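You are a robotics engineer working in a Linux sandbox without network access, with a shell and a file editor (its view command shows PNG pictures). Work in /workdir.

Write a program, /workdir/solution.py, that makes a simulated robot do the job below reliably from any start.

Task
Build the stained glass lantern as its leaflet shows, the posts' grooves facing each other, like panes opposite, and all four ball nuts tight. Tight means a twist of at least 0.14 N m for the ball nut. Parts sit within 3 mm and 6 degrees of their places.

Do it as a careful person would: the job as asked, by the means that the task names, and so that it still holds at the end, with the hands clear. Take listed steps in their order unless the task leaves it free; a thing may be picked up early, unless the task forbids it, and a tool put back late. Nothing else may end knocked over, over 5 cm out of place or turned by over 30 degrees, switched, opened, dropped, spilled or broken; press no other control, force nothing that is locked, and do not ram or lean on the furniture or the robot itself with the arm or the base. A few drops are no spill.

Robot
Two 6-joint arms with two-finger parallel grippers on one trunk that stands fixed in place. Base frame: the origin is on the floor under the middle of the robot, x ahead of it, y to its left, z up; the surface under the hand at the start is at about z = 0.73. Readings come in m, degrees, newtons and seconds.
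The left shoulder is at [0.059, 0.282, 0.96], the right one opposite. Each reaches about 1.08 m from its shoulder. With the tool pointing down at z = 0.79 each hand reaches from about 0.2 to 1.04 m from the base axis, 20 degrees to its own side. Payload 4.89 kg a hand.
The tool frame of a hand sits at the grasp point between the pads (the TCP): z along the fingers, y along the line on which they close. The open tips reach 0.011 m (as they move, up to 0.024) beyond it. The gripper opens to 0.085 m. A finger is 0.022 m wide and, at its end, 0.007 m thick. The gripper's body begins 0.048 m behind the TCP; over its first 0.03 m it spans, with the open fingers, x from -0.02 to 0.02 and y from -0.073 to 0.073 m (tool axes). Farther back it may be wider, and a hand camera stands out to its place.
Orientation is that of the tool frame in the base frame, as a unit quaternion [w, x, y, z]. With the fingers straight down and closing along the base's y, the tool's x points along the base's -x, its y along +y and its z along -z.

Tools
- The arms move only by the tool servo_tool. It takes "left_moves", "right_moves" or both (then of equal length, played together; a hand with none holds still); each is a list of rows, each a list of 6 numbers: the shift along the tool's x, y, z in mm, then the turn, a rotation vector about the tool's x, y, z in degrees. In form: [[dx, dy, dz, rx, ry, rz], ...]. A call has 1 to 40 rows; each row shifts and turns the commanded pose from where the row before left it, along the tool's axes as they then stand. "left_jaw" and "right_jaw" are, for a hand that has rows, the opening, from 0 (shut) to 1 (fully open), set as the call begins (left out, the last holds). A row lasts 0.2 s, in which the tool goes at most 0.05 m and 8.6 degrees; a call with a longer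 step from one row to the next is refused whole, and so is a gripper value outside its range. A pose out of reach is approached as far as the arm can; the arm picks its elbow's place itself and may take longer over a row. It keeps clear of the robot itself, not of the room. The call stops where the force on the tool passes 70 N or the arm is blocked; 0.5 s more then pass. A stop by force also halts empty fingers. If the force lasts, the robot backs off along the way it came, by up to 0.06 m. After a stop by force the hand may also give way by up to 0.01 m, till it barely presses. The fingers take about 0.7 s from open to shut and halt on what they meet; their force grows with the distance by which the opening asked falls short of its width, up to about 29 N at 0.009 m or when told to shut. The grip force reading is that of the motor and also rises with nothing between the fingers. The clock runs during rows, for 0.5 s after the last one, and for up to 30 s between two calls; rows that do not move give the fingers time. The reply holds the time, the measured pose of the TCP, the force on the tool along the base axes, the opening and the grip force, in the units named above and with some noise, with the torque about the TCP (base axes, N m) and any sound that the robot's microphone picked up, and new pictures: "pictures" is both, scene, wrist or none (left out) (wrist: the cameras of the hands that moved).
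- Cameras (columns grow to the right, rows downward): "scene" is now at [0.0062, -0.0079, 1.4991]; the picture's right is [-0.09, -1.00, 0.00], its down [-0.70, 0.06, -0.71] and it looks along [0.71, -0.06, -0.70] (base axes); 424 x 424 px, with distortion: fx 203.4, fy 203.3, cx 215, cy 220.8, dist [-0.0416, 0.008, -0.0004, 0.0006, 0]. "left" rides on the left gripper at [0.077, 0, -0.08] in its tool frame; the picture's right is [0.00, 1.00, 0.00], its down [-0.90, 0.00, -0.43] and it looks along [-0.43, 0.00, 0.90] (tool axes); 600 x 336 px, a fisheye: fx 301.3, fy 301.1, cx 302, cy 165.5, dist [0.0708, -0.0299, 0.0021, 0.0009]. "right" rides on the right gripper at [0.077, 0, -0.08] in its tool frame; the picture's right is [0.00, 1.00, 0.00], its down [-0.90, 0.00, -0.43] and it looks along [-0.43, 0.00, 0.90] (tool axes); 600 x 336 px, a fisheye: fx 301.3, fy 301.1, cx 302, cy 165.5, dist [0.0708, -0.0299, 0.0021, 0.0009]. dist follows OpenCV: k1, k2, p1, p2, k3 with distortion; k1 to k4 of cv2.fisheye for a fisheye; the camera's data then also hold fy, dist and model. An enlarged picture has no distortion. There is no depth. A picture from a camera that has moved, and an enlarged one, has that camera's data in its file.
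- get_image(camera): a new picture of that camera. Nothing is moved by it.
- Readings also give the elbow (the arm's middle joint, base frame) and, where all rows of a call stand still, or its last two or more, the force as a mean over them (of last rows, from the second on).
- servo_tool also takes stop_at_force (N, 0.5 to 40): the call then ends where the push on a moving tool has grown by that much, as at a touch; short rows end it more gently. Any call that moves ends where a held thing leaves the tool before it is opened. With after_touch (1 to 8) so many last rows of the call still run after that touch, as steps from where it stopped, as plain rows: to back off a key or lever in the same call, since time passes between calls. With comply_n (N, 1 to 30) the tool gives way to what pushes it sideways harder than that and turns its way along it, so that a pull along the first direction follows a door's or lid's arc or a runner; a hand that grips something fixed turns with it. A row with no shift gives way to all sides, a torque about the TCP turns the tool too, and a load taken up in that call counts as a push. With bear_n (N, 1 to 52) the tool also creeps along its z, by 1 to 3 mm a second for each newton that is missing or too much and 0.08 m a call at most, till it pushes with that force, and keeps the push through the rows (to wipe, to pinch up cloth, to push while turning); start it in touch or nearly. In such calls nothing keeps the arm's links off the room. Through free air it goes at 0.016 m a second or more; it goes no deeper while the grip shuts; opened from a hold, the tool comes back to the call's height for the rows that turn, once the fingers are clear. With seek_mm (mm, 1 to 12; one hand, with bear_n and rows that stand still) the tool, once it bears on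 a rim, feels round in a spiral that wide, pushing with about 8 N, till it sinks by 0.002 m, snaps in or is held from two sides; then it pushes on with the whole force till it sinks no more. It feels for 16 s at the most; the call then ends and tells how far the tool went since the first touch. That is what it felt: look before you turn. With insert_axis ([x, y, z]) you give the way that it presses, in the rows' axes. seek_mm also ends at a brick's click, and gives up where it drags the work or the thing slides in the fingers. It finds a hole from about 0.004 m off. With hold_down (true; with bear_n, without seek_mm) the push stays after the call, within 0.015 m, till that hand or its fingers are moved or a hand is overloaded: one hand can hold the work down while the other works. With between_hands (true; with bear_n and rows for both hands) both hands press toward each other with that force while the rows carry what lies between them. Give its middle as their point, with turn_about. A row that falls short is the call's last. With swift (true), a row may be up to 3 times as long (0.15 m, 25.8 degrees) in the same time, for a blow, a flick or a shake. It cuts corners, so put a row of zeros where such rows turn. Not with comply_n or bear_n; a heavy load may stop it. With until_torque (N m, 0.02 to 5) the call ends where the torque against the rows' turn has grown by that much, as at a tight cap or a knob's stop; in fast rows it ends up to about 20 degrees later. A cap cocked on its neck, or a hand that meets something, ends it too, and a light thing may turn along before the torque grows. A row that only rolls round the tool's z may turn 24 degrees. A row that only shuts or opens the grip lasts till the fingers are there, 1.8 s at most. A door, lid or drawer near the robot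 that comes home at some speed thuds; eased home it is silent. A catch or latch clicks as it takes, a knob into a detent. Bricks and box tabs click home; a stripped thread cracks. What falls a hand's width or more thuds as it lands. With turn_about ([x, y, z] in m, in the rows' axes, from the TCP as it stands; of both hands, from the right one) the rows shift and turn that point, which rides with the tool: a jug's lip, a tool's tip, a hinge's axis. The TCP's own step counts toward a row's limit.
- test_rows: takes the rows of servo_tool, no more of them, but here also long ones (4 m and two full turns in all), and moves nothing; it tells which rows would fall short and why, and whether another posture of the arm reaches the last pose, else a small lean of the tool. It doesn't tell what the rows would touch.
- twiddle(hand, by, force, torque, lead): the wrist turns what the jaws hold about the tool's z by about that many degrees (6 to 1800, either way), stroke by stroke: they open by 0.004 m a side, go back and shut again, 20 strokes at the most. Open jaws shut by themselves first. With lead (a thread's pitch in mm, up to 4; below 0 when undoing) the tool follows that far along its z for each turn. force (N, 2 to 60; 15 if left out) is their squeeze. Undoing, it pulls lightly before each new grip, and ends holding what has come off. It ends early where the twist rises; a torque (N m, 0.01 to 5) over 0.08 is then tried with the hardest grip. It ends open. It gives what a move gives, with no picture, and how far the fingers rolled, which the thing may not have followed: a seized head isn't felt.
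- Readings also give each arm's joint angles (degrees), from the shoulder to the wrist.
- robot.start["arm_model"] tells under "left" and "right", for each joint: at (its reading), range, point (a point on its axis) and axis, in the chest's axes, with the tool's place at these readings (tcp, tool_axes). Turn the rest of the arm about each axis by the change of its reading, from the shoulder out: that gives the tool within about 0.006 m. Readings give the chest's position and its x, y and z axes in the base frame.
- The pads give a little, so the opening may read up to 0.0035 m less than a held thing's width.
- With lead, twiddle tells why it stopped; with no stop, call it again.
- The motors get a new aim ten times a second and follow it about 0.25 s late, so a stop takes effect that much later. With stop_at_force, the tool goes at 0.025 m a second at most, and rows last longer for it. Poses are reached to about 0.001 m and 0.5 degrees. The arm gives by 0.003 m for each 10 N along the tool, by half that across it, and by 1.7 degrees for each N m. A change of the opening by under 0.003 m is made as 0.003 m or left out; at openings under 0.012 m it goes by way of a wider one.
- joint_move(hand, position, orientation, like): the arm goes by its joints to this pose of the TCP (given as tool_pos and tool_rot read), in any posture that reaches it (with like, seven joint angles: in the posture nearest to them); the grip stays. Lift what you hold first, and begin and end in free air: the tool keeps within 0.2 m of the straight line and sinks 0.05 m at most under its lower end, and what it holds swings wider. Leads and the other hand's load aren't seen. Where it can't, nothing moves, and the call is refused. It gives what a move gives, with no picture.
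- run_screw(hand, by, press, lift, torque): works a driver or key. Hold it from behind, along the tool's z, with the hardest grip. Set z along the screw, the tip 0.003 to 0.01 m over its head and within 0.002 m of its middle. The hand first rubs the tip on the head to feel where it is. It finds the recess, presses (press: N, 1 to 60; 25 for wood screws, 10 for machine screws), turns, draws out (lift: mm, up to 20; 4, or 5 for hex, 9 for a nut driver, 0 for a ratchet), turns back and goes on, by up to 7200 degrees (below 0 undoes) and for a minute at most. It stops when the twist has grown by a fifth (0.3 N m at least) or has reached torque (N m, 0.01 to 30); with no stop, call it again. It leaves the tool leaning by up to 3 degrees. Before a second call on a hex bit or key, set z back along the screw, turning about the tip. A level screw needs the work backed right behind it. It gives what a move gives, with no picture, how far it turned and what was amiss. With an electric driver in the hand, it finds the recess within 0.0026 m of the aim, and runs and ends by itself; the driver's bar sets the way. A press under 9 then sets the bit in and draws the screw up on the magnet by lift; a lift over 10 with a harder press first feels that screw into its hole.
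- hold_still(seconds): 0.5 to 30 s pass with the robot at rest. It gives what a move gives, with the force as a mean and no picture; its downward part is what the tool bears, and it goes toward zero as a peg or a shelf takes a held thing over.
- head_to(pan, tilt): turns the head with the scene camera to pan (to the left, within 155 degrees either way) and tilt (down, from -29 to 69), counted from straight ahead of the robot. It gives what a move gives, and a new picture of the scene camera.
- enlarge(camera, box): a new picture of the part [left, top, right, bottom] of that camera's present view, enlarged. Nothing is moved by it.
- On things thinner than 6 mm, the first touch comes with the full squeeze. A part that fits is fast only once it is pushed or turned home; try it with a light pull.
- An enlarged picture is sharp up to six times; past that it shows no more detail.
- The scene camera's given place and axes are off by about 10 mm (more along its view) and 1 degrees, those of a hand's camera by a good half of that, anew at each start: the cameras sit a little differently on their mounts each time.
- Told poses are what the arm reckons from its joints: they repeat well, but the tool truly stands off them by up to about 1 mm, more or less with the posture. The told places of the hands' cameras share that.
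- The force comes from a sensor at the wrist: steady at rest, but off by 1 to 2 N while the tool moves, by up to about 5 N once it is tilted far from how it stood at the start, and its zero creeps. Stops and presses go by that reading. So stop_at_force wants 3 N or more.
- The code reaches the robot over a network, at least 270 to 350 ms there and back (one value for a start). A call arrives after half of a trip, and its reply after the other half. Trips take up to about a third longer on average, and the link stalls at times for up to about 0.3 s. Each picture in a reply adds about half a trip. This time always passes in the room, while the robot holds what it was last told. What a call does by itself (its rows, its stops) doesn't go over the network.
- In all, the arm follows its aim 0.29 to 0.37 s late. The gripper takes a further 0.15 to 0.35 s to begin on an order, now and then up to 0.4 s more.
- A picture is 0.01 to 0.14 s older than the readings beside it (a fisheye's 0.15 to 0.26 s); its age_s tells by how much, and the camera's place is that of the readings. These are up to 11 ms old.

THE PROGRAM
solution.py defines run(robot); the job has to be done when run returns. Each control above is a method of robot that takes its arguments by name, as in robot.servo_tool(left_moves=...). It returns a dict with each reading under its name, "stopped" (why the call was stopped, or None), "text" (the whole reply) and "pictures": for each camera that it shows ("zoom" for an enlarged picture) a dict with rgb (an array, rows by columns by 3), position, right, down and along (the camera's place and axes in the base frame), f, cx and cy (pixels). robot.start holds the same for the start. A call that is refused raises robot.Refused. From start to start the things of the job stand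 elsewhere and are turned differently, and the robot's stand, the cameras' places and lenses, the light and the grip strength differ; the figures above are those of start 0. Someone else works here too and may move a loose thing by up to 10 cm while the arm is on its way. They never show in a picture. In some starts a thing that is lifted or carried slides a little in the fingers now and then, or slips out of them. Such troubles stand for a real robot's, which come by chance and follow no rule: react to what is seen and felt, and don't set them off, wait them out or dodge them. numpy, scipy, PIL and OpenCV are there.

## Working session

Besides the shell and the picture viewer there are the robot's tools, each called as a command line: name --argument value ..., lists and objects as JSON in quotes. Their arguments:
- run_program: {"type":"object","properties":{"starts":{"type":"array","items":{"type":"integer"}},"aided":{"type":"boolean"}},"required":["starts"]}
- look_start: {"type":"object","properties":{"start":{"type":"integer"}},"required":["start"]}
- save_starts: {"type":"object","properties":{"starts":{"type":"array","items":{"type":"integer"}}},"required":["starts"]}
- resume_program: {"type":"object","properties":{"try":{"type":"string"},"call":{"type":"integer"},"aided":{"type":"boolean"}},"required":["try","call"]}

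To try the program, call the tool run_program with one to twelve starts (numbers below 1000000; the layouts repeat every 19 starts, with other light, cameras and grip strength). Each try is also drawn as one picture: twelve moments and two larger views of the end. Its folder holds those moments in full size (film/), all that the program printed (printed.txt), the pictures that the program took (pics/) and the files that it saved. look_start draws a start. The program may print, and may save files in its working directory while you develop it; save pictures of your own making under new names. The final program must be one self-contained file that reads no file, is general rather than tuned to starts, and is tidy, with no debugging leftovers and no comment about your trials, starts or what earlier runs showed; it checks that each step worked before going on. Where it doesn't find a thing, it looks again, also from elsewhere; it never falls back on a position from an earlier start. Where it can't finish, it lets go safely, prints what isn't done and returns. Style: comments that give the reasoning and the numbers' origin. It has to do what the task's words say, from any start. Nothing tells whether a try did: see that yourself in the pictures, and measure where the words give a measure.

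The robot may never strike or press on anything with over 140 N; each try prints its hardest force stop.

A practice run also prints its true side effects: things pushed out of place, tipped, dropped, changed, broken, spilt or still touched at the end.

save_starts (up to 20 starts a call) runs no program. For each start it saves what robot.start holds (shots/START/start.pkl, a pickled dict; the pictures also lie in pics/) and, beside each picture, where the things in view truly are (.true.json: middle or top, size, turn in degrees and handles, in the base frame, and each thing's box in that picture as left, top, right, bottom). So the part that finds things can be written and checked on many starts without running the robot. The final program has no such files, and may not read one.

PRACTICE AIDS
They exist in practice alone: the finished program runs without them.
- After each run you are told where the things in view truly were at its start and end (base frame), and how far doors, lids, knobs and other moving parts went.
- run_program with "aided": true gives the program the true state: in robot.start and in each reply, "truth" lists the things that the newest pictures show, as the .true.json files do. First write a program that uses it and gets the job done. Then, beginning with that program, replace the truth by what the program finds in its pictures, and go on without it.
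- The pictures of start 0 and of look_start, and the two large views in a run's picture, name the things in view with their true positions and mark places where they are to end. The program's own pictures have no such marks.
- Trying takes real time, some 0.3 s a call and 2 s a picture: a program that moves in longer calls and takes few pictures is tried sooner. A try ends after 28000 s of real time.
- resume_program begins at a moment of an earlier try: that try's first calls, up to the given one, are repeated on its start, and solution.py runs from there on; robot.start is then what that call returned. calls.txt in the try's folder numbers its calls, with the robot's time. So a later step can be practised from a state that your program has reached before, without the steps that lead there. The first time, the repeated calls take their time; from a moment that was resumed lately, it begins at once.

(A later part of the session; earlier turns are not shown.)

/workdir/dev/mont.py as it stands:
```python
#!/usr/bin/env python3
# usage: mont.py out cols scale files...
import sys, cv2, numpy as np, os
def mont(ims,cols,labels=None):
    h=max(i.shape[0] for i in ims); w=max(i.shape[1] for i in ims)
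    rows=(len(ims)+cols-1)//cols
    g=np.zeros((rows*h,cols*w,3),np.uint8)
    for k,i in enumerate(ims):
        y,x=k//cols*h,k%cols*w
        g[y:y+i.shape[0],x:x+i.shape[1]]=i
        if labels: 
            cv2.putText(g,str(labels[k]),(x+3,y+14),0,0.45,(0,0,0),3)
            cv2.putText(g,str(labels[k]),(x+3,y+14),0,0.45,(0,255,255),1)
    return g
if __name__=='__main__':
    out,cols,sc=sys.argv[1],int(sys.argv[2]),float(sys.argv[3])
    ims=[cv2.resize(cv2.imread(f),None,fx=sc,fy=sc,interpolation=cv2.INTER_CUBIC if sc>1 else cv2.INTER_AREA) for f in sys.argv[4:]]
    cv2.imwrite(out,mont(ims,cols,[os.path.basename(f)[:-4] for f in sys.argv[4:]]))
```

```bash
cd /workdir; ls runs/025_start86 runs/025_start86/film; grep -n -A25 '##### frame' runs/025_start86/log.txt | cut -c1-220 | head -70; cat runs/025_start86/printed.txt
```

```text
runs/025_start86:
calls.txt
data
film
film.png
log.txt
ov
pics
printed.txt
solution.py
state

runs/025_start86/film:
00_0s.png
01_44s.png
02_106s.png
03_165s.png
04_238s.png
05_370s.png
06_511s.png
07_780s.png
08_912s.png
09_1065s.png
10_1315s.png
11_1498s.png
201:##### frame
202-measure frame [ 833.74 -179.3   752.35] yaw 1.17 tilt 0.34 q 0.87 moved [ 1.74  0.7  -2.65] 0.7s
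203- follow frame q 0.91 [-0.   -0.11  0.35] [-0.08  0.02 -0.01]
204- short -0.7 (28, 0, 4) False
205- close_on #527 frame tool [ 788.9 -179.9  776.5] yaw -88.70 tilt 179.49 held [ 0.28  0.   -0.49] F [-1.5  0.3  1. ] T [ -20. -100.   30.] open 28.1 
206- held frame q 0.92 [-0.37 -0.22 -0.12] [ 0.02 -0.38 -0.04] open 28.1
207-TROUBLE frame it slipped out of the fingers [670.4 -34.1 949.9] yaw -89.19 tilt 179.43
208:##### frame
209- spot frame False
210- spot frame False
211- spot frame False
212- spot frame False
213- spot frame False
214- spot frame False
215- spot frame False
216- spot frame False
217- spot frame False
218-TROUBLE frame the frame was not found [ 392.4  159.6 1066.2] yaw -179.78 tilt 161.94
219:##### frame
220-measure frame [715.65 -33.6  926.47] yaw 0.85 tilt 0.21 q 0.00 moved [0. 0. 0.] 0.1s
221- spot frame False
222- spot frame False
223- spot frame False
224- spot frame False
225- spot frame False
226- spot frame False
227- spot frame False
228- spot frame False
229- spot frame False
230-TROUBLE frame the frame was not found [ 391.8  160.7 1065.3] yaw 179.66 tilt 161.81
231:##### frame
232-measure frame [715.65 -33.6  926.47] yaw 0.85 tilt 0.21 q 0.00 moved [0. 0. 0.] 0.1s
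233- spot frame False
234- spot frame False
235- spot frame False
236- spot frame False
237- spot frame False
238- spot frame False
239- spot frame False
240- spot frame False
241- spot frame False
242-TROUBLE frame the frame was not found [ 392.6  160.3 1065.9] yaw -179.78 tilt 161.94
243:##### frame
244-measure frame [715.65 -33.6  926.47] yaw 0.85 tilt 0.21 q 0.00 moved [0. 0. 0.] 0.1s
245- spot frame False
246- spot frame False
247- spot frame False
248- spot frame False
249- spot frame False
250- spot frame False
251- spot frame False
252- spot frame False
253- spot frame False
254-TROUBLE frame the frame was not found [ 392.3  159.  1066. ] yaw 179.98 tilt 162.05
255:##### frame
256-measure frame [715.65 -33.6  926.47] yaw 0.85 tilt 0.21 q 0.00 moved [0. 0. 0.] 0.2s
257- spot frame False
258- spot frame False
259- spot frame False
260- spot frame False
261- spot frame False
262- spot frame False
263- spot frame False
264- spot frame False
265- spot frame False
266-TROUBLE frame the frame was not found [ 392.5  160.6 1065.3] yaw 179.66 tilt 162.05
267:##### frame
268-measure frame [715.65 -33.6  926.47] yaw 0.85 tilt 0.21 q 0.00 moved [0. 0. 0.] 0.1s
269- spot frame False
270- spot frame False
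pane 4: it slipped out of the fingers
frame: it slipped out of the fingers
frame: the frame was not found
frame: the frame was not found
frame: the frame was not found
frame: the frame was not found
frame: the frame was not found
frame: the frame was not found
Stopped: the frame could not be built in.
Not built in: frame, nut 1, nut 2, nut 3, nut 4, roof.
```

View /workdir/runs/025_start86/film.png

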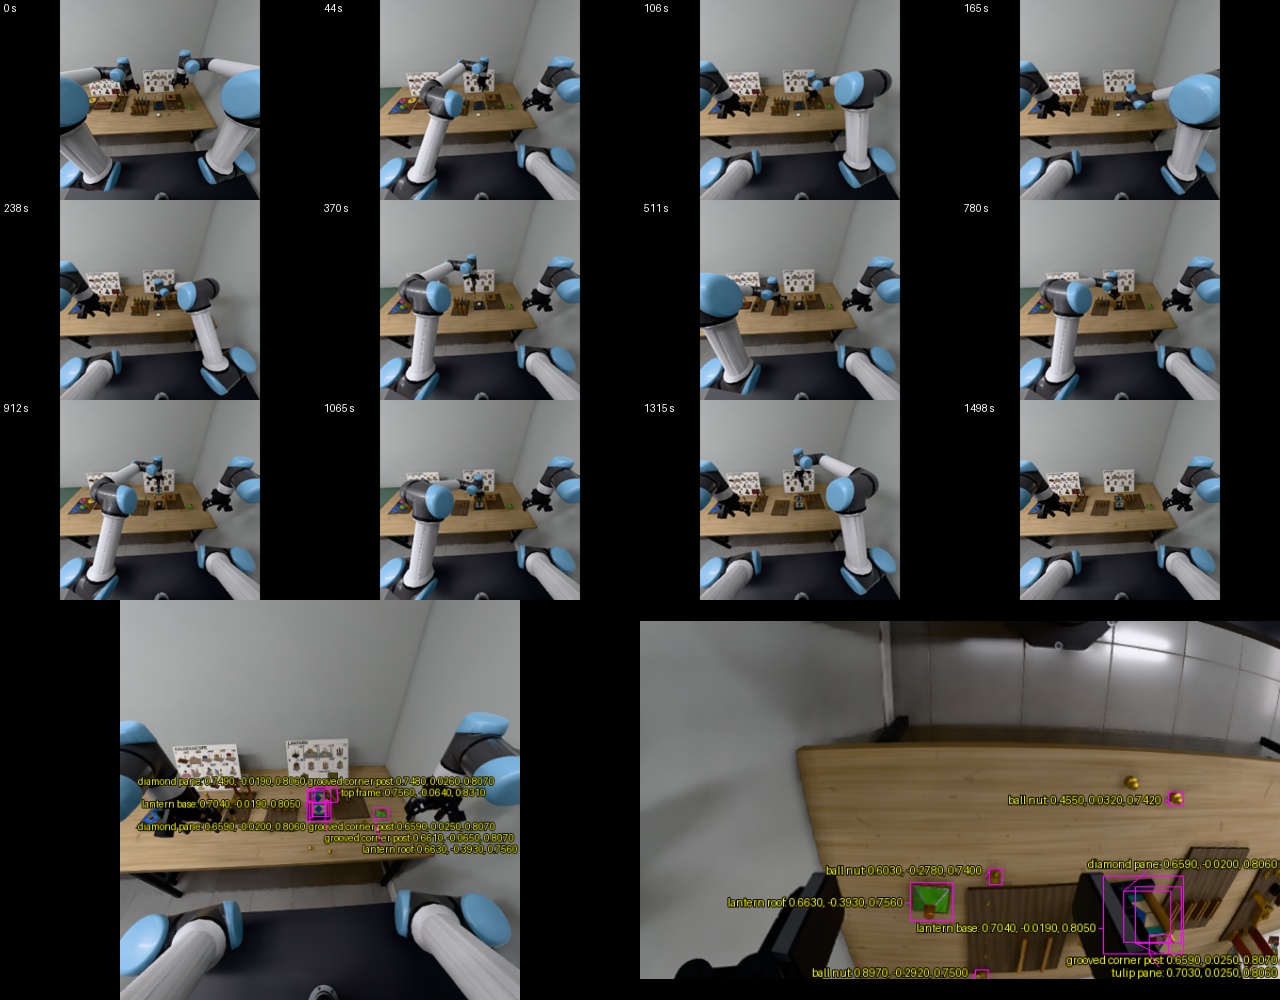

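```bash
cd /workdir; cat src/e_hand.py; ls runs/025_start86/ov | grep -n spot | head -40
```

```text
class Hand:
    """One arm with its gripper and camera: readings, pictures and checked moves."""

    def __init__(self, robot, side, room):
        self.robot, self.side, self.room = robot, side, room
        self.arm = Arm(side, robot.start)
        self.lens = {k: v for k, v in robot.start['pictures'][side].items() if k != 'rgb'}
        self.mount = MOUNT
        self.wood = None                    # the table's colour in this camera
        self.table = TABLE                  # the table's height as this arm reckons
        self.carry()
        self.slips = []                     # for each picture, how the camera's told pose stood off the readings
        self.parking = hand_pose((320, -self.arm.sign * 340, 1100), 0)
        self.other = None
        self.read(robot.start)
        self.stand_by()

    def read(self, reply):
        w, x, y, z = reply[self.side + '_tool_rot']
        self.pose = pose(np.array(reply[self.side + '_tool_pos']) * 1000, Rotation.from_quat([x, y, z, w]).as_matrix())
        self.force = np.array(reply[self.side + '_force'], float)
        self.torque = np.array(reply[self.side + '_ft_torque'], float)
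        self.opening = reply[self.side + '_grip_width'] * 1000
        self.stopped, self.text = reply['stopped'], reply['text']

    def carry(self, part=None):
        """Notes what the hand holds, in the tool frame: as balls to keep clear, and as a shape that blocks the view."""
        self.load = moved_balls(part.held, part.kind.balls) if part else np.zeros((0, 4))
        self.carried = part.kind.bulk.placed(part.held) if part else NOTHING

    # ---- plain moves

    def play(self, poses, opening=None, **options):
        """Runs through these tool poses, one row each; returns why it stopped, or None.
        Rows count from the commanded pose, which lies within a millimetre of the measured one."""
        if opening is not None:
            options[self.side + '_jaw'] = float(np.clip(opening / 85, 0, 1))
        steps = [inv(a) @ b for a, b in zip([self.pose] + poses, poses)]
        rows = [np.round([*at(s), *rotvec(s)], 4).tolist() for s in steps]
        for first in range(0, len(rows), 40):
            self.read(self.robot.servo_tool(**{self.side + '_moves': rows[first:first + 40]}, **options))
            if len(self.load) and 'left the tool' in (self.stopped or ''):
                raise Lost('it slipped out of the fingers')
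            if self.stopped:
                break
        return self.stopped

    def line(self, goal, step=35.0, turn=7.0, rest=0, **options):
        return self.play(between(self.pose, goal, step, turn) + [goal] * rest, **options)

    def rest(self, rows=3, **options):
        return self.play([self.pose] * rows, **options)

    def move(self, way, step=15.0, **options):
        return self.line(shift(*way) @ self.pose, step, **options)

    def settle(self, goal, point=(0, 0, 0), within=0.3, tries=10):
        """Brings a point that rides with the tool to its place; across the tool it counts most.
        The joints stick and then overshoot by some 0.3 mm, so small misses are corrected only in part."""
        for _ in range(tries):
            miss, twist = apply(goal, point) - apply(self.pose, point), rotvec(goal @ inv(self.pose))
            if norm(miss @ goal[:3, :3] * [1, 1, 0.4]) < within and norm(twist) < 0.45:
                break
            pivot = shift(*apply(self.pose, point))
            step = np.r_[miss * max(0.55, 1 - 0.35 / max(norm(miss), 0.1)), twist * (0.8 if norm(twist) > 0.35 else 0)]
            if self.line(pivot @ nudge(step) @ inv(pivot) @ self.pose, 10, rest=2):
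                break

    # ---- planned moves

    def stand_by(self, T=None):
        """Notes where this arm waits, for the other one to keep clear of it."""
        T = self.pose if T is None else T
        self.waiting = np.vstack([moved_balls(T, hand_balls(85)), self.arm.balls(self.arm.joints(T))])

    def clearance(self, T, opening=None, without=(), load=None):
        """The least gap of hand, load and arm at this tool pose; far below zero if it is out of reach."""
        q = self.arm.joints(T)
        if not self.arm.allowed(q):
            return -1e3
        own = moved_balls(T, hand_balls(round(self.opening if opening is None else opening)))
        load = moved_balls(T, self.load if load is None else load)
        links = self.arm.balls(q)
        # The links' places are known less well than the fingers', and the other arm's least.
        return min(self.room.gaps(np.vstack([own, load]), without).min(), self.room.gaps(links).min() - 10,
                   ball_gap(np.vstack([own[-8:], load]), links[:6]),
                   ball_gap(np.vstack([own[-8:], load, links]), self.other.waiting) - 25)

    def sweep(self, start, goal):
        """Poses on a straight way, along which the last joint turns evenly and so stays within its range."""
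        rolls = [self.arm.joints(T) for T in (start, goal)]
        if any(q is None for q in rolls):
            return None
        axis = np.cross(start[:3, 2], goal[:3, 2])
        swing = unit(axis) * np.degrees(np.arctan2(norm(axis), start[:3, 2] @ goal[:3, 2]))
        change = rolls[1] - rolls[0]
        count = int(max(norm(at(goal) - at(start)) / 35, (norm(swing) + abs(change[5]) + abs(change[0])) / 8)) + 1
        poses = []
        for k in np.arange(1, count) / count:
            q = self.arm.joints(pose(at(start) * (1 - k) + at(goal) * k, rot(swing * k) @ start[:3, :3]))
            if q is None:
                return None
            poses.append(self.arm.chain(np.r_[q[:5], rolls[0][5] + change[5] * k])[0])
        return poses + [goal]

    def raised(self, T, height):
        """This pose lifted to a height, and drawn toward the shoulder if the arm needs that."""
        T = shift(z=max(height - T[2, 3], 0)) @ T
        for _ in range(30):
            if self.arm.allowed(self.arm.joints(T), 3):
                break
            T = shift(*unit((self.arm.foot - at(T)) * [1, 1, 0]) * 10) @ T
        return T

    def gap(self, T, opening):
        """The clearance while the fingers go to an opening: as they shut, they grow narrower but reach farther."""
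        return min(self.clearance(T, o) for o in {round(self.opening), round(self.opening if opening is None else opening)})

    def route(self, goal, opening=None, margin=15.0):
        """A clear way to the goal: straight, over the top, or by way of the open space before the robot."""
        start = self.pose
        ends = [min(self.gap(T, opening), margin) - 1 for T in (start, goal)]
        if ends[1] < -1:
            return None
        options = [[]]
        for hub in (False, True):
            for height in (850, 900, 950, 1000, 1050, 1100):
                middle = (480, -self.arm.sign * 170, height)
                options.append([self.raised(start, height), *[pose(middle, T) for T in (start, goal) if hub],
                                self.raised(goal, height)])
        for stops in options:
            legs = [self.sweep(a, b) for a, b in zip([start] + stops, stops + [goal])
                    if not np.allclose(a, b, atol=1e-4)]
            if any(leg is None for leg in legs):
                continue
            poses = [start]
            for T in sum(legs, []):
                poses += between(poses[-1], T, 45, 8.4)
            # Over its ends the way may be as tight as they are; it has to open out from there.
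            if all(self.gap(T, opening) >= min(margin, *(gap + 0.1 * norm((at(T) - at(end))[:2])
                                                         for gap, end in zip(ends, (start, goal))))
                   for a, b in zip(poses, poses[1:]) for T in between(a, b, 18, 8.5)):
                return poses[1:] or [goal]
        return None

    def travel(self, goal, opening=None, rest=2):
        opening = None if len(self.load) else opening
        poses = self.route(goal, opening)
        if poses is None:
            self.rise_clear()
            poses = self.route(goal, opening)
        if poses is None:
            raise Trouble(f'the {self.side} hand has no clear way')
        # Where the way is tight the hand goes by feel: at speed it cuts corners and would not stop in time.
        tight = [min(self.gap(T, opening) for T in between(a, b, 18, 8.5)) < 10 for a, b in zip([self.pose] + poses, poses)]
        for by_feel, rows in groupby(zip(tight, poses), lambda row: row[0]):
            leg = [T for _, T in rows]
            log(' tight leg', len(leg), pp(leg[-1])) if by_feel else None
            if self.play(leg + leg[-1:] * rest, opening, **{'stop_at_force': 12} if by_feel else {}):
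                raise Trouble(f'the {self.side} hand was stopped on its way: {self.stopped}')

    def rise_clear(self):
        """Goes straight up, by feel, for as long as the hand or its load seem to be in touch with something."""
        for _ in range(5):
            if (self.clearance(self.pose) > 1 or not self.arm.allowed(self.arm.joints(shift(z=30) @ self.pose))
                    or self.move((0, 0, 30), 5, rest=2, stop_at_force=12)):
                break

    def effort(self, T):
        """A rough count of the rows that it takes to get to a pose."""
        here, there = self.arm.joints(self.pose), self.arm.joints(T)
        return norm(at(T) - at(self.pose)) / 35 + np.abs(there - here)[3:].sum() / 8

    def park(self):
        """Draws the hand back over the near edge of the table, out of the other arm's way."""
        self.travel(self.parking, 85)
        self.stand_by()

    # ---- looking

    def viewpoint(self, target, distance, yaw, slant):
        """Tool pose from which the camera sees the target in the free part of its picture, 18 degrees
        from the fingers' direction, along a line that is slant degrees off the vertical."""
        T = hand_pose((0, 0, 0), yaw, 18 - slant)
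        return pose(target - apply(T, at(self.mount) + rot(Y * -18) @ Z * distance), T)

    def yaw(self):
        return heading(-self.pose[:3, 0])

    def look(self, target, distance, yaw, slant, opening, through=None, taken=()):
        """Goes to a free viewpoint as near to the wish as can be. With through (names that do not count)
        nothing may stand in the line of sight; taken are camera poses from which the view has to differ."""
        options = sorted(((abs(turn) / 30 + abs(tip) / 12 + far * 8, distance * (1 + far), yaw + turn, slant + tip)
                          for turn in range(-180, 180, 20) for tip in (0, -12, 12, -24, 24) for far in (0, 0.25, 0.6)))
        for _, *view in options:
            T = self.viewpoint(target, *view)
            ray = at(T @ self.mount) - target
            sight = np.array([(*(target + unit(ray) * d), 9) for d in range(22, 200, 12)])
            if (any(unit(ray) @ unit(at(camera) - target) > np.cos(np.radians(20)) for camera in taken)
                    or through is not None and self.room.gaps(sight, through + ('tray', 'rack')).min() < 0):
                continue
            if self.clearance(T, max(opening, self.opening)) > 18 and self.route(T, opening):
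                return self.travel(T, opening, 3)
        raise Blind(f'the {self.side} hand has no place to look from')

    def box_round(self, points, margin=1.15):
        """The box of the fisheye picture that holds these points; no enlargement is sharp past six times."""
        seen = apply(inv(self.pose @ self.mount), np.reshape(points, (-1, 3)))
        radius = np.hypot(seen[:, 0], seen[:, 1])
        angle = np.arctan2(radius, seen[:, 2])
        bent = angle * np.polyval(np.r_[self.lens['dist'][::-1], 1], angle ** 2)
        uv = seen[:, :2] * (self.lens['f'] * bent / np.maximum(radius, 1e-6))[:, None] + [self.lens['cx'], self.lens['cy']]
        half = np.clip(np.ptp(uv, axis=0).max() / 2 * margin, 50, 168)
        middle = np.clip((uv.min(0) + uv.max(0)) / 2, half, np.array([600, 336]) - half)
        return [int(round(v)) for v in (*(middle - half), *(middle + half))]

    def picture(self, box):
        picture = Picture(self.robot.enlarge(camera=self.side, box=box)['pictures']['zoom'], self)
        # The camera's told pose is finer than the readings but stands off them: by a nearly fixed amount,
        # and by a shift that turns with the tool if its told place on the hand is not the usual one.
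        tool = picture.tool
        self.slips.append((tool[:3, :3], at(tool) - at(self.pose), rotvec(tool @ inv(self.pose))))
        axes, shifts, twists = (np.array(column) for column in zip(*self.slips))
        A = (axes - axes.mean(0)).reshape(-1, 3)
        riding = axes @ np.linalg.solve(A.T @ A + 0.01 * np.eye(3), A.T @ shifts.ravel())
        picture.tool = pose(at(tool) - riding[-1] - np.median((shifts - riding)[-9:], axis=0),
                            rot(-np.median(twists[-9:], axis=0)) @ tool[:3, :3])
        return picture

    def picture_of(self, points, margin=1.15):
        return self.picture(self.box_round(points, margin))
120:119_spot.jpg
121:120_spot.jpg
122:121_spot.jpg
123:122_spot.jpg
124:123_spot.jpg
125:124_spot.jpg
126:125_spot.jpg
127:126_spot.jpg
128:127_spot.jpg
129:128_spot.jpg
130:129_spot.jpg
131:130_spot.jpg
132:131_spot.jpg
133:132_spot.jpg
134:133_spot.jpg
135:134_spot.jpg
136:135_spot.jpg
137:136_spot.jpg
138:137_spot.jpg
139:138_spot.jpg
140:139_spot.jpg
141:140_spot.jpg
142:141_spot.jpg
143:142_spot.jpg
144:143_spot.jpg
145:144_spot.jpg
146:145_spot.jpg
147:146_spot.jpg
148:147_spot.jpg
149:148_spot.jpg
150:149_spot.jpg
151:150_spot.jpg
154:153_spot.jpg
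155:154_spot.jpg
156:155_spot.jpg
157:156_spot.jpg
158:157_spot.jpg
159:158_spot.jpg
160:159_spot.jpg
161:160_spot.jpg
```

```bash
cd /workdir; python dev/mont.py view/m.jpg 3 0.6 runs/025_start86/ov/119_spot.jpg runs/025_start86/ov/120_spot.jpg runs/025_start86/ov/123_spot.jpg runs/025_start86/ov/124_spot.jpg runs/025_start86/ov/151* runs/025_start86/ov/152*; cat src/f_survey.py
```

```text
# ---------------------------------------------------------------- finding things by their colour

def tints(rgb):
    """Per pixel: log red/green, log green/blue and log green. Shade changes only the last;
    the 45 makes up for the cameras' darkening of dark tones."""
    logs = np.log(cv2.GaussianBlur(rgb.astype(np.float32), (0, 0), 1.2) + 45)
    return np.dstack([logs[..., 0] - logs[..., 1], logs[..., 1] - logs[..., 2], logs[..., 1]])


def table_tint(pictures):
    """The table's colour as one camera sees it: it fills most of the pictures and is yellower than walls and floor."""
    pixels = np.vstack([tints(p.rgb)[::6, ::6, :2].reshape(-1, 2) for p in pictures])
    guess = np.median(pixels[pixels[:, 1] > np.percentile(pixels[:, 1], 45)], axis=0)
    return np.median(pixels[(np.abs(pixels - guess) < (0.06, 0.1)).all(1)], axis=0)


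def against_table(picture):
    """The tints less those of the lit table in the same picture, which takes out cast and exposure."""
    out = tints(picture.rgb) - np.r_[picture.hand.wood, 0].astype(np.float32)
    pixels = out[::4, ::4].reshape(-1, 3)
    wood = pixels[(np.abs(pixels[:, :2]) < (0.06, 0.1)).all(1), 2]
    wood = wood if len(wood) > 0.04 * len(pixels) else pixels[:, 2] - 0.3       # else paper or wall fills it
    out[..., 2] -= np.median(wood[wood > np.percentile(wood, 80) - 0.2])
    return out


def ramp(value, zero, one):
    return np.clip((value - zero) / (one - zero), 0, 1)


# How much a pixel looks like each material. Measured against the table: brass (0.07, 0.6, -0.2), in a
# highlight (0.05, 0.35, 0.4); roof (-0.64, 0.75, 0); base (-0.21, -0.31, -0.6); posts and frame
# (0.12, 0.23, -0.2); wax and paper (-0.12, -0.2, 0.4); ivory glass (-0.08, -0.1, 0.34); boards (0, -0.02, -0.35).
MATERIALS = {
    'brass': lambda a, b, l: ramp(a, -0.15, -0.05) * ramp(b, 0.15, 0.28) * ramp(b - 2.5 * a, 0.08, 0.2),
    'green': lambda a, b, l: ramp(a, -0.15, -0.35) * ramp(b, 0, 0.2),
    'navy': lambda a, b, l: ramp(a, -0.1, -0.16) * ramp(b, -0.15, -0.23) * ramp(l, -0.2, -0.4),
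    'beech': lambda a, b, l: ramp(a, 0.04, 0.085) * ramp(b, 0.06, 0.14) * ramp(b - 2.5 * a, 0.25, 0.1),
    'white': lambda a, b, l: ramp(b, -0.08, -0.14) * ramp(l, 0, 0.2),
    'board': lambda a, b, l: ramp(l, -0.12, -0.25) * ramp(a, -0.14, -0.1),
    'grey': lambda a, b, l: ramp(a + b, -0.18, -0.24),
    'wood': lambda a, b, l: ramp(a + b, -0.24, -0.18) * ramp(l, -0.85, -0.7),
    'glass': lambda a, b, l: np.max([ramp(np.abs(a), 0.08, 0.14), ramp(np.abs(b), 0.12, 0.22), ramp(l, 0.14, 0.26)], axis=0),
    'bare': lambda a, b, l: ramp(np.abs(a), 0.08, 0.06) * ramp(np.abs(b), 0.18, 0.14) * ramp(l, -0.3, -0.24),
}


class Overview:
    """Pictures of the table, laid out flat as maps. Rows run along x and columns along y."""

    def __init__(self, pictures, middle=(680, -150), reach=610, step=2.0):
        self.pictures, self.tints, self.step = pictures, [against_table(p) for p in pictures], step
        self.xs, self.ys = (np.arange(m - reach, m + reach, step) for m in middle[:2])
        self.grid = np.stack(np.meshgrid(self.xs, self.ys, indexing='ij'), -1)
        self.free = [1 - cv2.resize(silhouette(p, apply(inv(p.hand.mount), p.own.vertices), p.own.faces), p.rgb.shape[1::-1])
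                     for p in pictures]

    def hide(self, boxes, margin=3.0):
        """Takes no more notice of what these boxes cover in the pictures."""
        for T, half in boxes:
            corners = apply(T, (half + margin) * [(x, y, z) for x, y in CORNERS for z in (-1, 1)])
            for picture, free in zip(self.pictures, self.free):
                uv = np.clip(picture.project(corners), -3e4, 3e4)
                cv2.fillConvexPoly(free, cv2.convexHull(uv.astype(np.int32)), 0)

    def layer(self, material, height):
        """Map of a material at a height over the table, each spot from the picture that looks
        straightest down on it; and where any picture shows it."""
        points = np.dstack([self.grid, np.full(self.grid.shape[:2], TABLE + height)]).reshape(-1, 3)
        out, nearest = np.zeros(self.grid.shape[:2], np.float32), np.full(self.grid.shape[:2], np.inf)
        for picture, tint, free in zip(self.pictures, self.tints, self.free):
            u, v = picture.project(points).T.reshape(2, *out.shape).astype(np.float32)
            away = np.linalg.norm(self.grid - at(picture.camera)[:2], axis=2)
            use = (cv2.remap(free, u, v, cv2.INTER_NEAREST) > 0) & (away < nearest)
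            share = cv2.blur(MATERIALS[material](*cv2.split(tint)), (3, 3))
            out[use], nearest[use] = cv2.remap(share, u, v, cv2.INTER_LINEAR)[use], away[use]
        return out, np.isfinite(nearest)

    def spots(self, material, heights, pattern, size, yaws, least=0.45):
        """(score, x, y, yaw) of the places where a pattern fits best. pattern(x, y) gives where the
        material has to be and where it must not be; the score is the difference of the two shares."""
        image = np.mean([self.layer(material, h)[0] for h in heights], axis=0)
        span = np.arange(-(size // self.step), size // self.step + 1) * self.step
        local = np.stack(np.meshgrid(span, span, indexing='ij'), -1)
        scores = []
        for yaw in yaws:
            inside, outside = pattern(*np.moveaxis(local @ rot(Z * yaw)[:2, :2], -1, 0))
            kernel = (inside / inside.sum() - outside / outside.sum()).astype(np.float32)
            scores.append(cv2.filter2D(image, -1, kernel, borderType=cv2.BORDER_CONSTANT))
        best, found = cv2.GaussianBlur(np.max(scores, axis=0), (0, 0), 0.7), []
        while best.max() > least:
            i, j = np.unravel_index(best.argmax(), best.shape)
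            found.append((float(best[i, j]), *self.grid[i, j], yaws[np.argmax([s[i, j] for s in scores])]))
            best[np.linalg.norm(self.grid - self.grid[i, j], axis=2) < 0.8 * size] = 0
        return found


def discs(inner, gap, outer):
    return lambda x, y: (np.hypot(x, y) < inner, (np.hypot(x, y) > gap) & (np.hypot(x, y) < outer))


def squares(hole, half, rim, longer=0.0):
    def pattern(x, y):
        m = np.maximum(np.abs(x) - longer, np.abs(y))
        return (m > hole + 2) & (m < half - 2), (m < hole - 2) | ((m > half + 3) & (m < half + rim))
    return pattern


def post_row(x, y):
    away = np.hypot(x, np.abs(np.abs(y) - PITCH) - PITCH / 2)
    return away < 9, (away > 16) & (away < 28)


def post_square(x, y):
    m = np.maximum(np.abs(x), np.abs(y))
    return np.maximum(np.abs(np.abs(x) - ROD_AT), np.abs(np.abs(y) - ROD_AT)) < 9, (m > 60) & (m < 72)


# For each kind of part: material, heights, pattern, the pattern's radius, the turns to try.
LOOKS = {
    'base': ('navy', [16], squares(-9, 66, 20), 120, range(0, 90, 5)),
    'framed base': ('beech', [NUT_Z], squares(31, 59, 14), 102, range(0, 90, 5)),
    'posted base': ('beech', [FRAME_Z], post_square, 102, range(0, 90, 5)),
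    'frame': ('beech', [29], squares(31, 59, 14), 102, range(0, 90, 5)),
    'tray': ('board', [BOARD], squares(-99, 104.5, 45, 30.5), 234, range(0, 180, 3)),
    'roof': ('green', [22], squares(-9, 32, 14), 64, range(0, 90, 8)),
    'light': ('white', [18], discs(16, 27, 36), 36, [0]),
    'dish': ('brass', [12], discs(21, 28, 36), 36, [0]),
    'nut': ('brass', [13], discs(9, 17, 24), 24, [0]),
    'rack': ('beech', [20, 45, 70, 95, 116], post_row, 96, range(-90, 90, 3)),
    'standing post': ('beech', [20, 45, 70, 95, 116], discs(9, 17, 26), 26, [0]),
    'post': ('beech', [18], squares(-99, 10, 14, 45), 74, range(0, 180, 4)),
    'pane': ('glass', [8], squares(-99, 38.5, 14, 15.5), 86, range(0, 180, 4)),
}


def room_limits(overview):
    """The table's back and right edge, where the walls are, and the foot line of each leaflet."""
    wood, seen = overview.layer('wood', 0)
    top = cv2.morphologyEx((wood > 0.5).astype(np.uint8), cv2.MORPH_OPEN, np.ones((9, 9), np.uint8))
    _, labels, stats, _ = cv2.connectedComponentsWithStats(top)
    top = labels == 1 + stats[1:, cv2.CC_STAT_AREA].argmax()
    rows = top.sum(1) > 100
    right = np.median(overview.ys[top[rows].argmax(1)])
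    back = np.median(overview.xs[::-1][top[::-1, (overview.ys > right + 20) & (overview.ys < right + 150)].argmax(0)])
    # A leaflet is a big sheet of paper on the table; its printed pictures are holes in it.
    paper = (seen & (wood < 0.5) & (overview.layer('navy', 0)[0] < 0.5)).astype(np.uint8)
    paper[(overview.xs < overview.xs[rows].min() + 250) | (overview.xs > back - 12)] = 0
    paper[:, (overview.ys < right + 60)] = 0
    paper = cv2.morphologyEx(cv2.morphologyEx(paper, cv2.MORPH_OPEN, np.ones((4, 4), np.uint8)), cv2.MORPH_CLOSE,
                             np.ones((5, 5), np.uint8))
    count, labels, stats, _ = cv2.connectedComponentsWithStats(paper)
    grey, sheets = overview.layer('grey', 0)[0], []         # a board in the shade is dark, but not grey
    for k in range(1, count):
        cells = overview.grid[labels == k]
        if stats[k, cv2.CC_STAT_AREA] * overview.step ** 2 > 9000 and np.ptp(cells[:, 1]) > 200 and grey[labels == k].mean() > 0.6:
            hull = cv2.convexHull(cells.astype(np.float32))[:, 0]
            # Its foot is the longest side of its outline that faces the robot.
            a, b = max(zip(hull, np.roll(hull, -1, axis=0)),
                       key=lambda e: (e[0][1] - e[1][1]) * (abs(e[0][0] - e[1][0]) < 0.6 * abs(e[0][1] - e[1][1])))
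            T = flat((*(a + b) / 2, TABLE), heading(a - b) - 90)
            local = apply(inv(T), np.c_[cells, np.zeros(len(cells))])
            across = local[local[:, 0] < 25, 1]
            sheets.append((T @ shift(y=(across.max() + across.min()) / 2), np.ptp(across) / 2))
    return back, right, sheets
```

View /workdir/view/m.jpg

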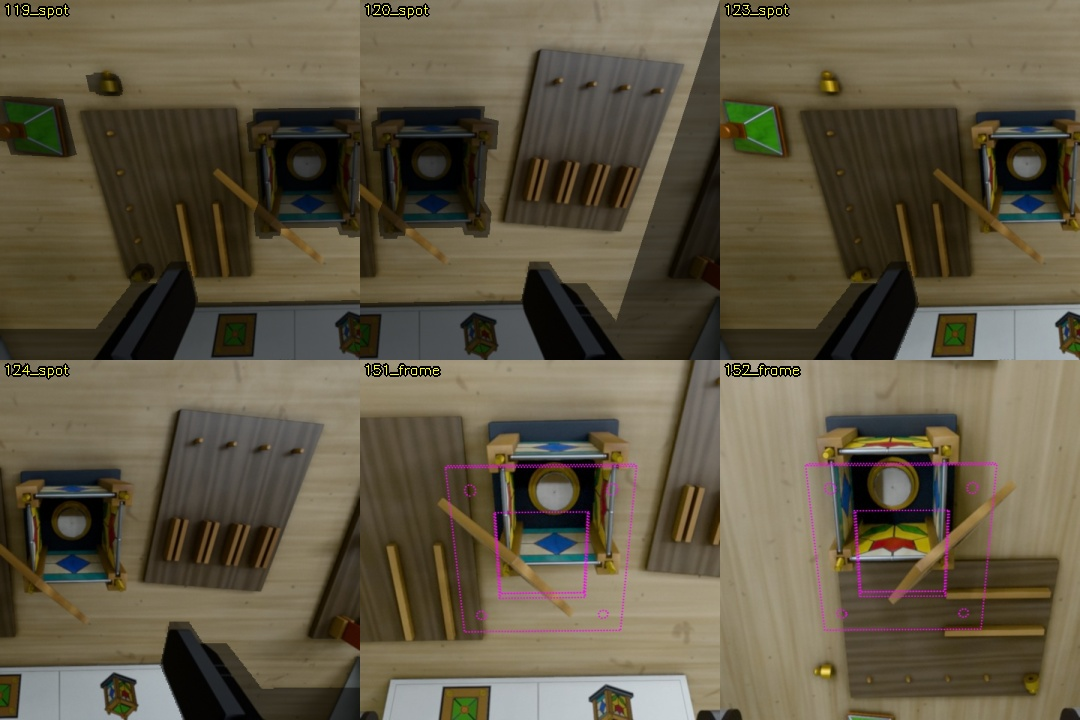

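```bash
cd /workdir; for d in runs/01[89]_* runs/02[0-5]_*; do [ -f $d/printed.txt ] && echo "$(basename $d): $(uniq -c $d/printed.txt | sed 's/^ *//; s/^1 //; s/it slipped out of the fingers/SLIP/; s/The lantern is built.*/OK/; s/Not built in.*/FAIL/' | cut -c1-60 | tr '\n' '|' | cut -c1-260)"; done
```

```text
018_start19: post 2: SLIP|post 3: SLIP|nut 4: the fingers met something at the nut 4|nut 4: neither hand can get at the nut 4|3 nut 4: the fingers met something at the nut 4|nut 4: neither hand can get at the nut 4|nut 4: the fingers met something at the nut 4|the nut 4 co
018_start22: the fingers missed the base|
018_start24: frame: SLIP|done|
018_start27: the base cannot be brought within reach|
018_start29: dish: SLIP|post 3: the post 3 sticks on its way down|pane 4: SLIP|pane 4: the left hand has no clear way|4 pane 4: the pane 4 was not recognised|pane 4: the pane 4 is no longer where it was|the pane 4 could not be built in|
018_start30: nut 1: the nut 1 is no longer where it was|done|
018_start33: nut 2: the fingers are empty|nut 2: the nut 2 was not recognised|2 nut 3: neither hand can get at the nut 3|nut 4: the fingers are empty|nut 4: the right hand has no clear way|nut 2: the nut 2 was not recognised|nut 2: the right hand has no clear way|2 nut 3: 
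018_start35: nut 2: the nut 2 is not seen in its seat|nut 2: the right hand has no clear way|2 nut 3: neither hand can get at the nut 3|2 nut 2: the right hand has no clear way|nut 3: the nut 3 does not go in|nut 3: the right hand has no clear way|2 nut 2: the right hand h
019_start38: light: the light is no longer where it was|OK|
019_start39: 7 pane 4: the pane 4 does not come to lie well|Stopped: the pane 4 could not be built in.|FAIL|
019_start40: nut 4: the fingers missed the nut 4|6 pane 1: the pane 1 does not come to lie well|pane 1: SLIP|Stopped: the pane 1 could not be built in.|FAIL|
019_start41: nut 1: the nut 1 does not go in|nut 4: the nut 4 does not go in|OK|
019_start42: 2 nut 1: the nut 1 has slid too far in the fingers|2 nut 2: the base was not found|2 nut 3: the base was not found|2 nut 4: the base was not found|2 nut 1: the nut 1 was not recognised|2 nut 2: the base was not found|2 nut 3: the base was not found|2 nut 4: th
019_start44: nut 3: SLIP|nut 4: the nut 4 has slid too far in the fingers|roof: SLIP|OK|
019_start46: post 1: the post 1 sticks on its way down|2 nut 1: the nut 1 has slid too far in the fingers|2 nut 2: the nut 2 has slid too far in the fingers|2 nut 3: the nut 3 has slid too far in the fingers|2 nut 4: the nut 4 has slid too far in the fingers|2 nut 1: the n
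019_start48: OK|
019_start52: OK|
019_start54: OK|
020_start42: dish: the fingers missed the dish|OK|
020_start46: dish: the dish is no longer where it was|OK|
020_start58: pane 3: SLIP|pane 4: the pane 4 does not come to lie well|OK|
020_start59: nut 3: SLIP|dish: the dish is no longer where it was|pane 1: SLIP|OK|
020_start62: pane 2: dropped for a test|6 pane 2: neither hand can get at the pane 2|Stopped: the pane 2 could not be built in.|FAIL|
020_start63: 7 dish: neither hand has room at the place of the dish|Stopped: the dish could not be built in.|FAIL|
020_start64: pane 4: dropped for a test|6 pane 4: the pane 4 does not come to lie well|Stopped: the pane 4 could not be built in.|FAIL|
020_start66: post 3: the post 3 sticks on its way down|pane 3: dropped for a test|pane 3: SLIP|pane 4: the pane 4 does not go in|pane 4: the pane 4 is no longer where it was|pane 4: the fingers are empty|3 nut 3: neither hand can get at the nut 3|nut 3: the fingers missed 
021_start43: OK|
021_start45: pane 2: SLIP|nut 1: SLIP|nut 2: SLIP|nut 4: the nut 4 is no longer where it was|nut 4: SLIP|OK|
021_start47: nut 1: the nut 1 is no longer where it was|nut 2: the nut 2 is no longer where it was|OK|
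021_start49: frame: SLIP|frame: the frame was not found|nut 3: the nut 3 is no longer where it was|OK|
021_start50: OK|
021_start51: light: the light does not come to lie well|light: the fingers missed the light|5 light: the light does not come to lie well|Stopped: the light could not be built in.|FAIL|
021_start53: OK|
021_start55: light: the light is no longer where it was|post 3: the post 3 sticks on its way down|nut 1: SLIP|OK|
021_start56: pane 1: the pane 3 was not found|pane 1: SLIP|2 pane 2: the fingers met something at the pane 2|2 pane 1: SLIP|OK|
021_start62: pane 2: dropped for a test|OK|
021_start63: pane 1: dropped for a test|pane 1: the left hand has no clear way|2 pane 2: the left hand has no clear way|2 pane 3: the left hand has no clear way|2 pane 4: the left hand has no clear way|2 pane 1: the left hand has no clear way|2 pane 2: the left hand has no
021_start64: pane 4: dropped for a test|2 pane 4: the fingers met something at the pane 4|nut 1: the nut 1 is no longer where it was|OK|
022_start51: nut 4: the nut 4 is no longer where it was|OK|
022_start63: pane 1: dropped for a test|OK|
022_start65: post 3: dropped for a test|pane 4: the pane 4 sticks on its way down|OK|
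022_start67: nut 3: SLIP|dish: SLIP|dish: the dish was not found|pane 1: the pane 1 sticks on its way down|pane 1: the left hand has no place to look from|2 pane 2: the fingers met something at the pane 2|2 pane 1: the left hand has no place to look from|2 pane 2: the fing
022_start68: light: dropped for a test|OK|
022_start69: nut 4: the nut 4 is no longer where it was|dish: dropped for a test|dish: SLIP|5 dish: the dish was not found|Stopped: the dish could not be built in.|FAIL|
022_start70: nut 2: the nut 2 is no longer where it was|frame: dropped for a test|OK|
022_start71: nut 1: the nut 1 is no longer where it was|roof: dropped for a test|OK|
022_start72: pane 3: dropped for a test|pane 3: the left hand has no place to look from|2 pane 4: the pane 4 does not go in|pane 3: the pane 3 was not recognised|pane 3: the left hand has no place to look from|pane 4: the pane 4 does not go in|pane 4: the fingers are empty
022_start73: nut 4: dropped for a test|nut 4: the nut 4 was not found|OK|
022_start74: post 4: dropped for a test|nut 1: the fingers met something at the nut 1|nut 3: the nut 3 is no longer where it was|OK|
022_start75: pane 4: dropped for a test|6 pane 4: the pane 4 was not found|Stopped: the pane 4 could not be built in.|FAIL|
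023_start67: nut 4: SLIP|nut 1: the fingers missed the nut 1|nut 2: dropped for a test|nut 2: the right hand was stopped on its way: stopped in row|OK|
023_start69: dish: dropped for a test|dish: the dish is no longer where it was|dish: the dish is not in its seat|4 dish: the dish was not found|Stopped: the dish could not be built in.|FAIL|
023_start72: post 1: SLIP|post 1: neither hand can get at the post 1|pane 3: dropped for a test|pane 3: the pane 3 was not recognised|2 pane 4: the pane 4 sticks on its way down|pane 3: the pane 3 was not recognised|OK|
023_start76: OK|
023_start77: dish: the dish is no longer where it was|3 nut 2: the nut 2 is no longer where it was|OK|
023_start78: OK|
023_start79: 2 dish: SLIP|post 1: SLIP|nut 1: SLIP|OK|
023_start80: 2 dish: the fingers missed the dish|light: SLIP|7 frame: the fingers missed the frame|Stopped: the frame could not be built in.|FAIL|
023_start81: OK|
023_start82: post 1: the post 1 sticks on its way down|OK|
025_start36: Stopped: experiment over.|FAIL|
025_start37: Stopped: the light is no longer where it was.|FAIL|
025_start57: Stopped: experiment over.|FAIL|
025_start60: Stopped: the dish is no longer where it was.|FAIL|
025_start61: 4 light: the light was not recognised|light: the light was not found|2 light: the light was not recognised|Stopped: the light could not be built in.|FAIL|
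025_start80: OK|
025_start83: dish: SLIP|OK|
025_start84: post 4: the post 4 sticks on its way down|OK|
025_start85: 2 pane 1: the pane 1 does not go in|2 pane 3: the pane 3 does not go in|2 pane 4: the pane 4 does not go in|2 pane 3: the pane 3 does not go in|2 pane 4: the pane 4 does not go in|2 pane 3: the pane 3 does not go in|2 pane 4: the fingers missed the pane 4|pane
025_start86: pane 4: SLIP|frame: SLIP|6 frame: the frame was not found|Stopped: the frame could not be built in.|FAIL|
025_start87: OK|
025_start88: OK|
```

```bash
cd /workdir; cat src/c_vision.py; sed -n 1,117p src/d_arm.py | sed -n 1,62p
```

```text
# ---------------------------------------------------------------- fitting shapes to pictures

class Picture:
    """An enlarged (so undistorted) picture, with the pose of the tool that carried the camera."""

    def __init__(self, data, hand):
        self.rgb, self.f, self.middle = data['rgb'], data['f'], np.array([data['cx'], data['cy']])
        axes = Rotation.from_matrix(np.array([data['right'], data['down'], data['along']]).T).as_matrix()
        self.tool = pose(np.array(data['position']) * 1000, axes) @ inv(MOUNT)
        self.hand, self.own = hand, finger_cover(hand.opening) + hand.carried
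        self.plain = False      # a plain picture shows outlines only
        # Logarithms make an edge equally strong in light and in shadow; the 25 tames dark grain.
        self.logs = np.log(cv2.GaussianBlur(self.rgb.astype(np.float32), (0, 0), 0.8) + 25)

    @property
    def camera(self):
        return self.tool @ self.hand.mount

    def pixels(self, points):
        """Pixels of points in the camera's frame."""
        return points[:, :2] / np.maximum(points[:, 2:], 1) * self.f + self.middle

    def project(self, points):
        return self.pixels(apply(inv(self.camera), np.reshape(points, (-1, 3))))

    def holds(self, uv, margin=4):
        height, width = self.rgb.shape[:2]
        return ((uv > margin) & (uv < [width - 1 - margin, height - 1 - margin])).all(-1)

    def cover(self):
        """The hand's own fingers and what they carry, in the base frame."""
        return self.own.placed(self.tool)


def hidden(points, shape):
    """Which points lie behind the shape; both in the camera's frame."""
    quads = shape.vertices[shape.faces]
    normals = np.cross(quads[:, 2] - quads[:, 0], quads[:, 3] - quads[:, 1])
    offsets = (normals * quads[:, 0]).sum(1)
    share = offsets / (points @ normals.T + 1e-12)
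    hit = (share > 0) & (share < 1 - 0.8 / np.linalg.norm(points, axis=1, keepdims=True))
    for k in range(4):
        hit &= points @ (np.cross(quads[:, k], quads[:, (k + 1) % 4]) * np.sign(offsets)[:, None]).T >= 0
    return hit.any(1)


def silhouette(picture, vertices, faces):
    """What these faces, given in the camera's frame, cover of the picture, at half its size."""
    mask = np.zeros(picture.rgb[::2, ::2].shape[:2], np.uint8)
    for quad in np.round(np.clip(picture.pixels(vertices), -1e4, 1e4)[faces] * 4).astype(np.int32):
        cv2.fillConvexPoly(mask, quad, 1, shift=3)
    return mask


def edge_points(picture, shape, spacing):
    """Evenly spaced visible points on the edges of a shape that is given in the camera's frame."""
    V, quads, edges = shape.vertices, shape.vertices[shape.faces], shape.edges
    facing = (np.cross(quads[:, 2] - quads[:, 0], quads[:, 3] - quads[:, 1]) * quads[:, 0]).sum(1) > 0
    edges = edges[((edges[:, 2] < 0) | (facing[edges[:, 2]] != facing[edges[:, 3]])) & (V[edges[:, :2], 2] > 15).all(1)]
    along = picture.pixels(V[edges[:, 1]]) - picture.pixels(V[edges[:, 0]])
    lengths = np.linalg.norm(along, axis=1)
    ends = np.r_[0, np.cumsum(np.minimum(lengths, 1500))]
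    marks = np.arange(spacing / 2, ends[-1], spacing)
    k = np.searchsorted(ends, marks, 'right') - 1
    i, j, t = edges[k, 0], edges[k, 1], (marks - ends[k]) / (ends[k + 1] - ends[k])
    t = (t * V[i, 2] / (t * V[i, 2] + (1 - t) * V[j, 2]))[:, None]
    points = V[i] * (1 - t) + V[j] * t
    uv = picture.pixels(points)
    ok = picture.holds(uv)
    if picture.plain:
        body = silhouette(picture, V, shape.faces[np.isin(shape.faces[:, 0], shape.edges[:, :2])])
        ok[ok] = cv2.erode(body, np.ones((3, 3), np.uint8))[tuple(np.round(uv[ok, ::-1].T / 2).astype(int))] == 0
    ok[ok] = ~hidden(points[ok], shape)
    return i[ok], j[ok], t[ok], uv[ok], (along[k] / lengths[k, None])[ok]


def edges_near(picture, uv, tangents, reach):
    """Offsets and strengths (0 to 1) of the four strongest parallel edges within reach of each point."""
    normals, steps = tangents[:, ::-1] * [-1, 1], np.arange(-reach - 2, reach + 3)
    lines = []
    for side in (-2, 0, 2):
        grid = (uv[:, None] + normals[:, None] * steps[:, None] + tangents[:, None] * side).astype(np.float32)
        lines.append(cv2.remap(picture.logs, grid[..., 0], grid[..., 1], cv2.INTER_LINEAR,
                               borderMode=cv2.BORDER_REPLICATE))
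    mean = sum(lines) / 3
    slope = (np.linalg.norm(mean[:, 2:] - mean[:, :-2], axis=2) / 2
             - np.linalg.norm(lines[2] - lines[0], axis=2)[:, 1:-1] / 4)
    left, mid, right = slope[:, :-2], slope[:, 1:-1], slope[:, 2:]
    peaks = np.where((mid >= left) & (mid > right), np.maximum(mid - 0.008, 0), 0)     # 0.008 is grain
    offsets = steps[2:-2] + np.clip((left - right) / np.minimum(2 * (left + right - 2 * mid), -1e-9), -0.5, 0.5)
    best = np.argsort(-peaks, 1)[:, :4]
    peaks = np.take_along_axis(peaks, best, 1)
    return normals, np.take_along_axis(offsets, best, 1), peaks / (peaks + 0.04)


def fit(pictures, scene, spread, reaches, start=None, spacing=5):
    """Finds the parameters x at which the edges of scene(x) lie on edges of the pictures.

    scene(x) gives one shape for each picture, in its camera's frame; spread says how far from 0
    each parameter may be. Each model point is drawn softly to the edges near it, less and less far.
    Returns x and, for each picture, the share of the points that ended on an edge.
    """
    spread = np.asarray(spread, float)
    x = np.zeros(len(spread)) if start is None else np.array(start, float)
    quality = np.zeros(len(pictures))
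    for reach in reaches:
        moved = [scene(x + 0.01 * step) for step in np.eye(len(x))]
        rows = []
        for n, (picture, shape) in enumerate(zip(pictures, scene(x))):
            i, j, t, uv, tangents = edge_points(picture, shape, spacing)
            if len(i) >= 12:
                normals, offsets, strengths = edges_near(picture, uv, tangents, reach)
                slopes = [((picture.pixels(m[n].vertices[i] * (1 - t) + m[n].vertices[j] * t) - uv) * normals).sum(1)
                          for m in moved]
                rows.append((np.transpose(slopes) / 0.01, offsets, strengths, np.full(len(i), n)))
        if not rows:
            return x, np.zeros(len(pictures))
        J, offsets, strengths, owner = (np.concatenate(part) for part in zip(*rows))
        dx = np.zeros(len(x))
        for sigma in np.geomspace(reach / 2, max(reach / 8, 0.8), 12):
            pull = strengths * np.exp(-0.5 * ((offsets - (J @ dx)[:, None]) / sigma) ** 2)
            pull /= pull.sum(1, keepdims=True) + 0.3
            weight = 0.25 / sigma ** 2          # neighbouring points err alike, so four count as one
            dx = np.linalg.solve(J.T @ (J * pull.sum(1, keepdims=True)) * weight + np.diag(spread ** -2),
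                                 J.T @ (pull * offsets).sum(1) * weight - x / spread ** 2)
        x = x + dx
        near = ((np.abs(offsets - (J @ dx)[:, None]) < 1.6) * strengths).max(1)
        quality = np.array([np.minimum(near[owner == n] * 4, 1).mean() if (owner == n).any() else 0.0
                            for n in range(len(pictures))])
    return x, quality


def fit_pose(pictures, shape, guess, spread, reaches=(16, 8, 4, 3), axes=None, others=None, spacing=5):
    """Pose of one shape near a guess, and the share of its edges that the worst picture confirms.
    spread: shifts along and turns about the given axes. others: a shape that may stand in front."""
    axes = shift(*at(guess)) if axes is None else axes
    rest = inv(axes) @ guess
    cameras = [inv(p.camera) for p in pictures]
    covers = [(p.cover() if others is None else p.cover() + others.blind()).placed(c) for p, c in zip(pictures, cameras)]

    def scene(x):
        return [shape.placed(c @ axes @ nudge(x) @ rest) + cover for c, cover in zip(cameras, covers)]
    x, quality = fit(pictures, scene, np.maximum(spread, 1e-3), reaches, spacing=spacing)
    return axes @ nudge(x) @ rest, float(quality.min())

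# ---------------------------------------------------------------- room and arm

class Trouble(Exception):
    """A step did not work; the text says why."""


class Lost(Trouble):
    """What a hand held has left its fingers."""


class Blind(Trouble):
    """A hand has no place from which to look at something."""


class Room:
    """What the arms must keep clear of, as named lists of boxes (pose of the middle, half sizes)."""

    def __init__(self):
        self.things, self.lists = {}, {}
        self.put_table(TABLE)
        self.put('trunk', np.eye(4), [(-165, 165, -520, 520, 580, 820), (-110, 50, -70, 70, 800, 1600)])

    def put(self, name, T, boxes):
        """Boxes are (x0, x1, y0, y1, z0, z1) in the frame T."""
        self.things[name] = [(T @ shift(*np.reshape(b, (3, 2)).mean(1)), np.ptp(np.reshape(b, (3, 2)), axis=1) / 2)
                             for b in boxes]
        self.lists = {}

    def put_table(self, height):
        self.put('table', np.eye(4), [(-300, 1700, -1500, 1500, 500, height)])

    def remove(self, name):
        self.put(name, np.eye(4), [])

    def gaps(self, balls, without=()):
        """For each ball, how far it stays from the nearest thing."""
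        if without not in self.lists:
            boxes = [b for name, part in self.things.items() for b in part if name not in without]
            self.lists[without] = np.array([b[0] for b in boxes]), np.array([b[1] for b in boxes])
        poses, halves = self.lists[without]
        out = np.abs((balls[None, :, :3] - poses[:, None, :3, 3]) @ poses[:, :3, :3]) - halves[:, None]
        return (np.linalg.norm(np.maximum(out, 0), axis=2) + np.minimum(out.max(2), 0)).min(0) - balls[:, 3]


def hand_pose(place, yaw, pitch=0.0):
    """Fingers down. At yaw 0 the camera is on the robot's side; pitch above 0 raises the camera."""
    return pose(place, rot(Z * yaw) @ rot(Y * (180 + pitch)))


def moved_balls(T, balls):
    return np.c_[apply(T, balls[:, :3]), balls[:, 3]]


def ball_gap(some, others):
    return (np.linalg.norm(some[:, None, :3] - others[:, :3], axis=2) - some[:, 3:] - others[:, 3]).min()


def between(start, goal, step, turn):
    """Evenly spaced poses after start, up to goal."""
    way, angle = at(goal) - at(start), rotvec(inv(start) @ goal)
    count = max(int(np.ceil(max(norm(way) / step, norm(angle) / turn))), 1)
```

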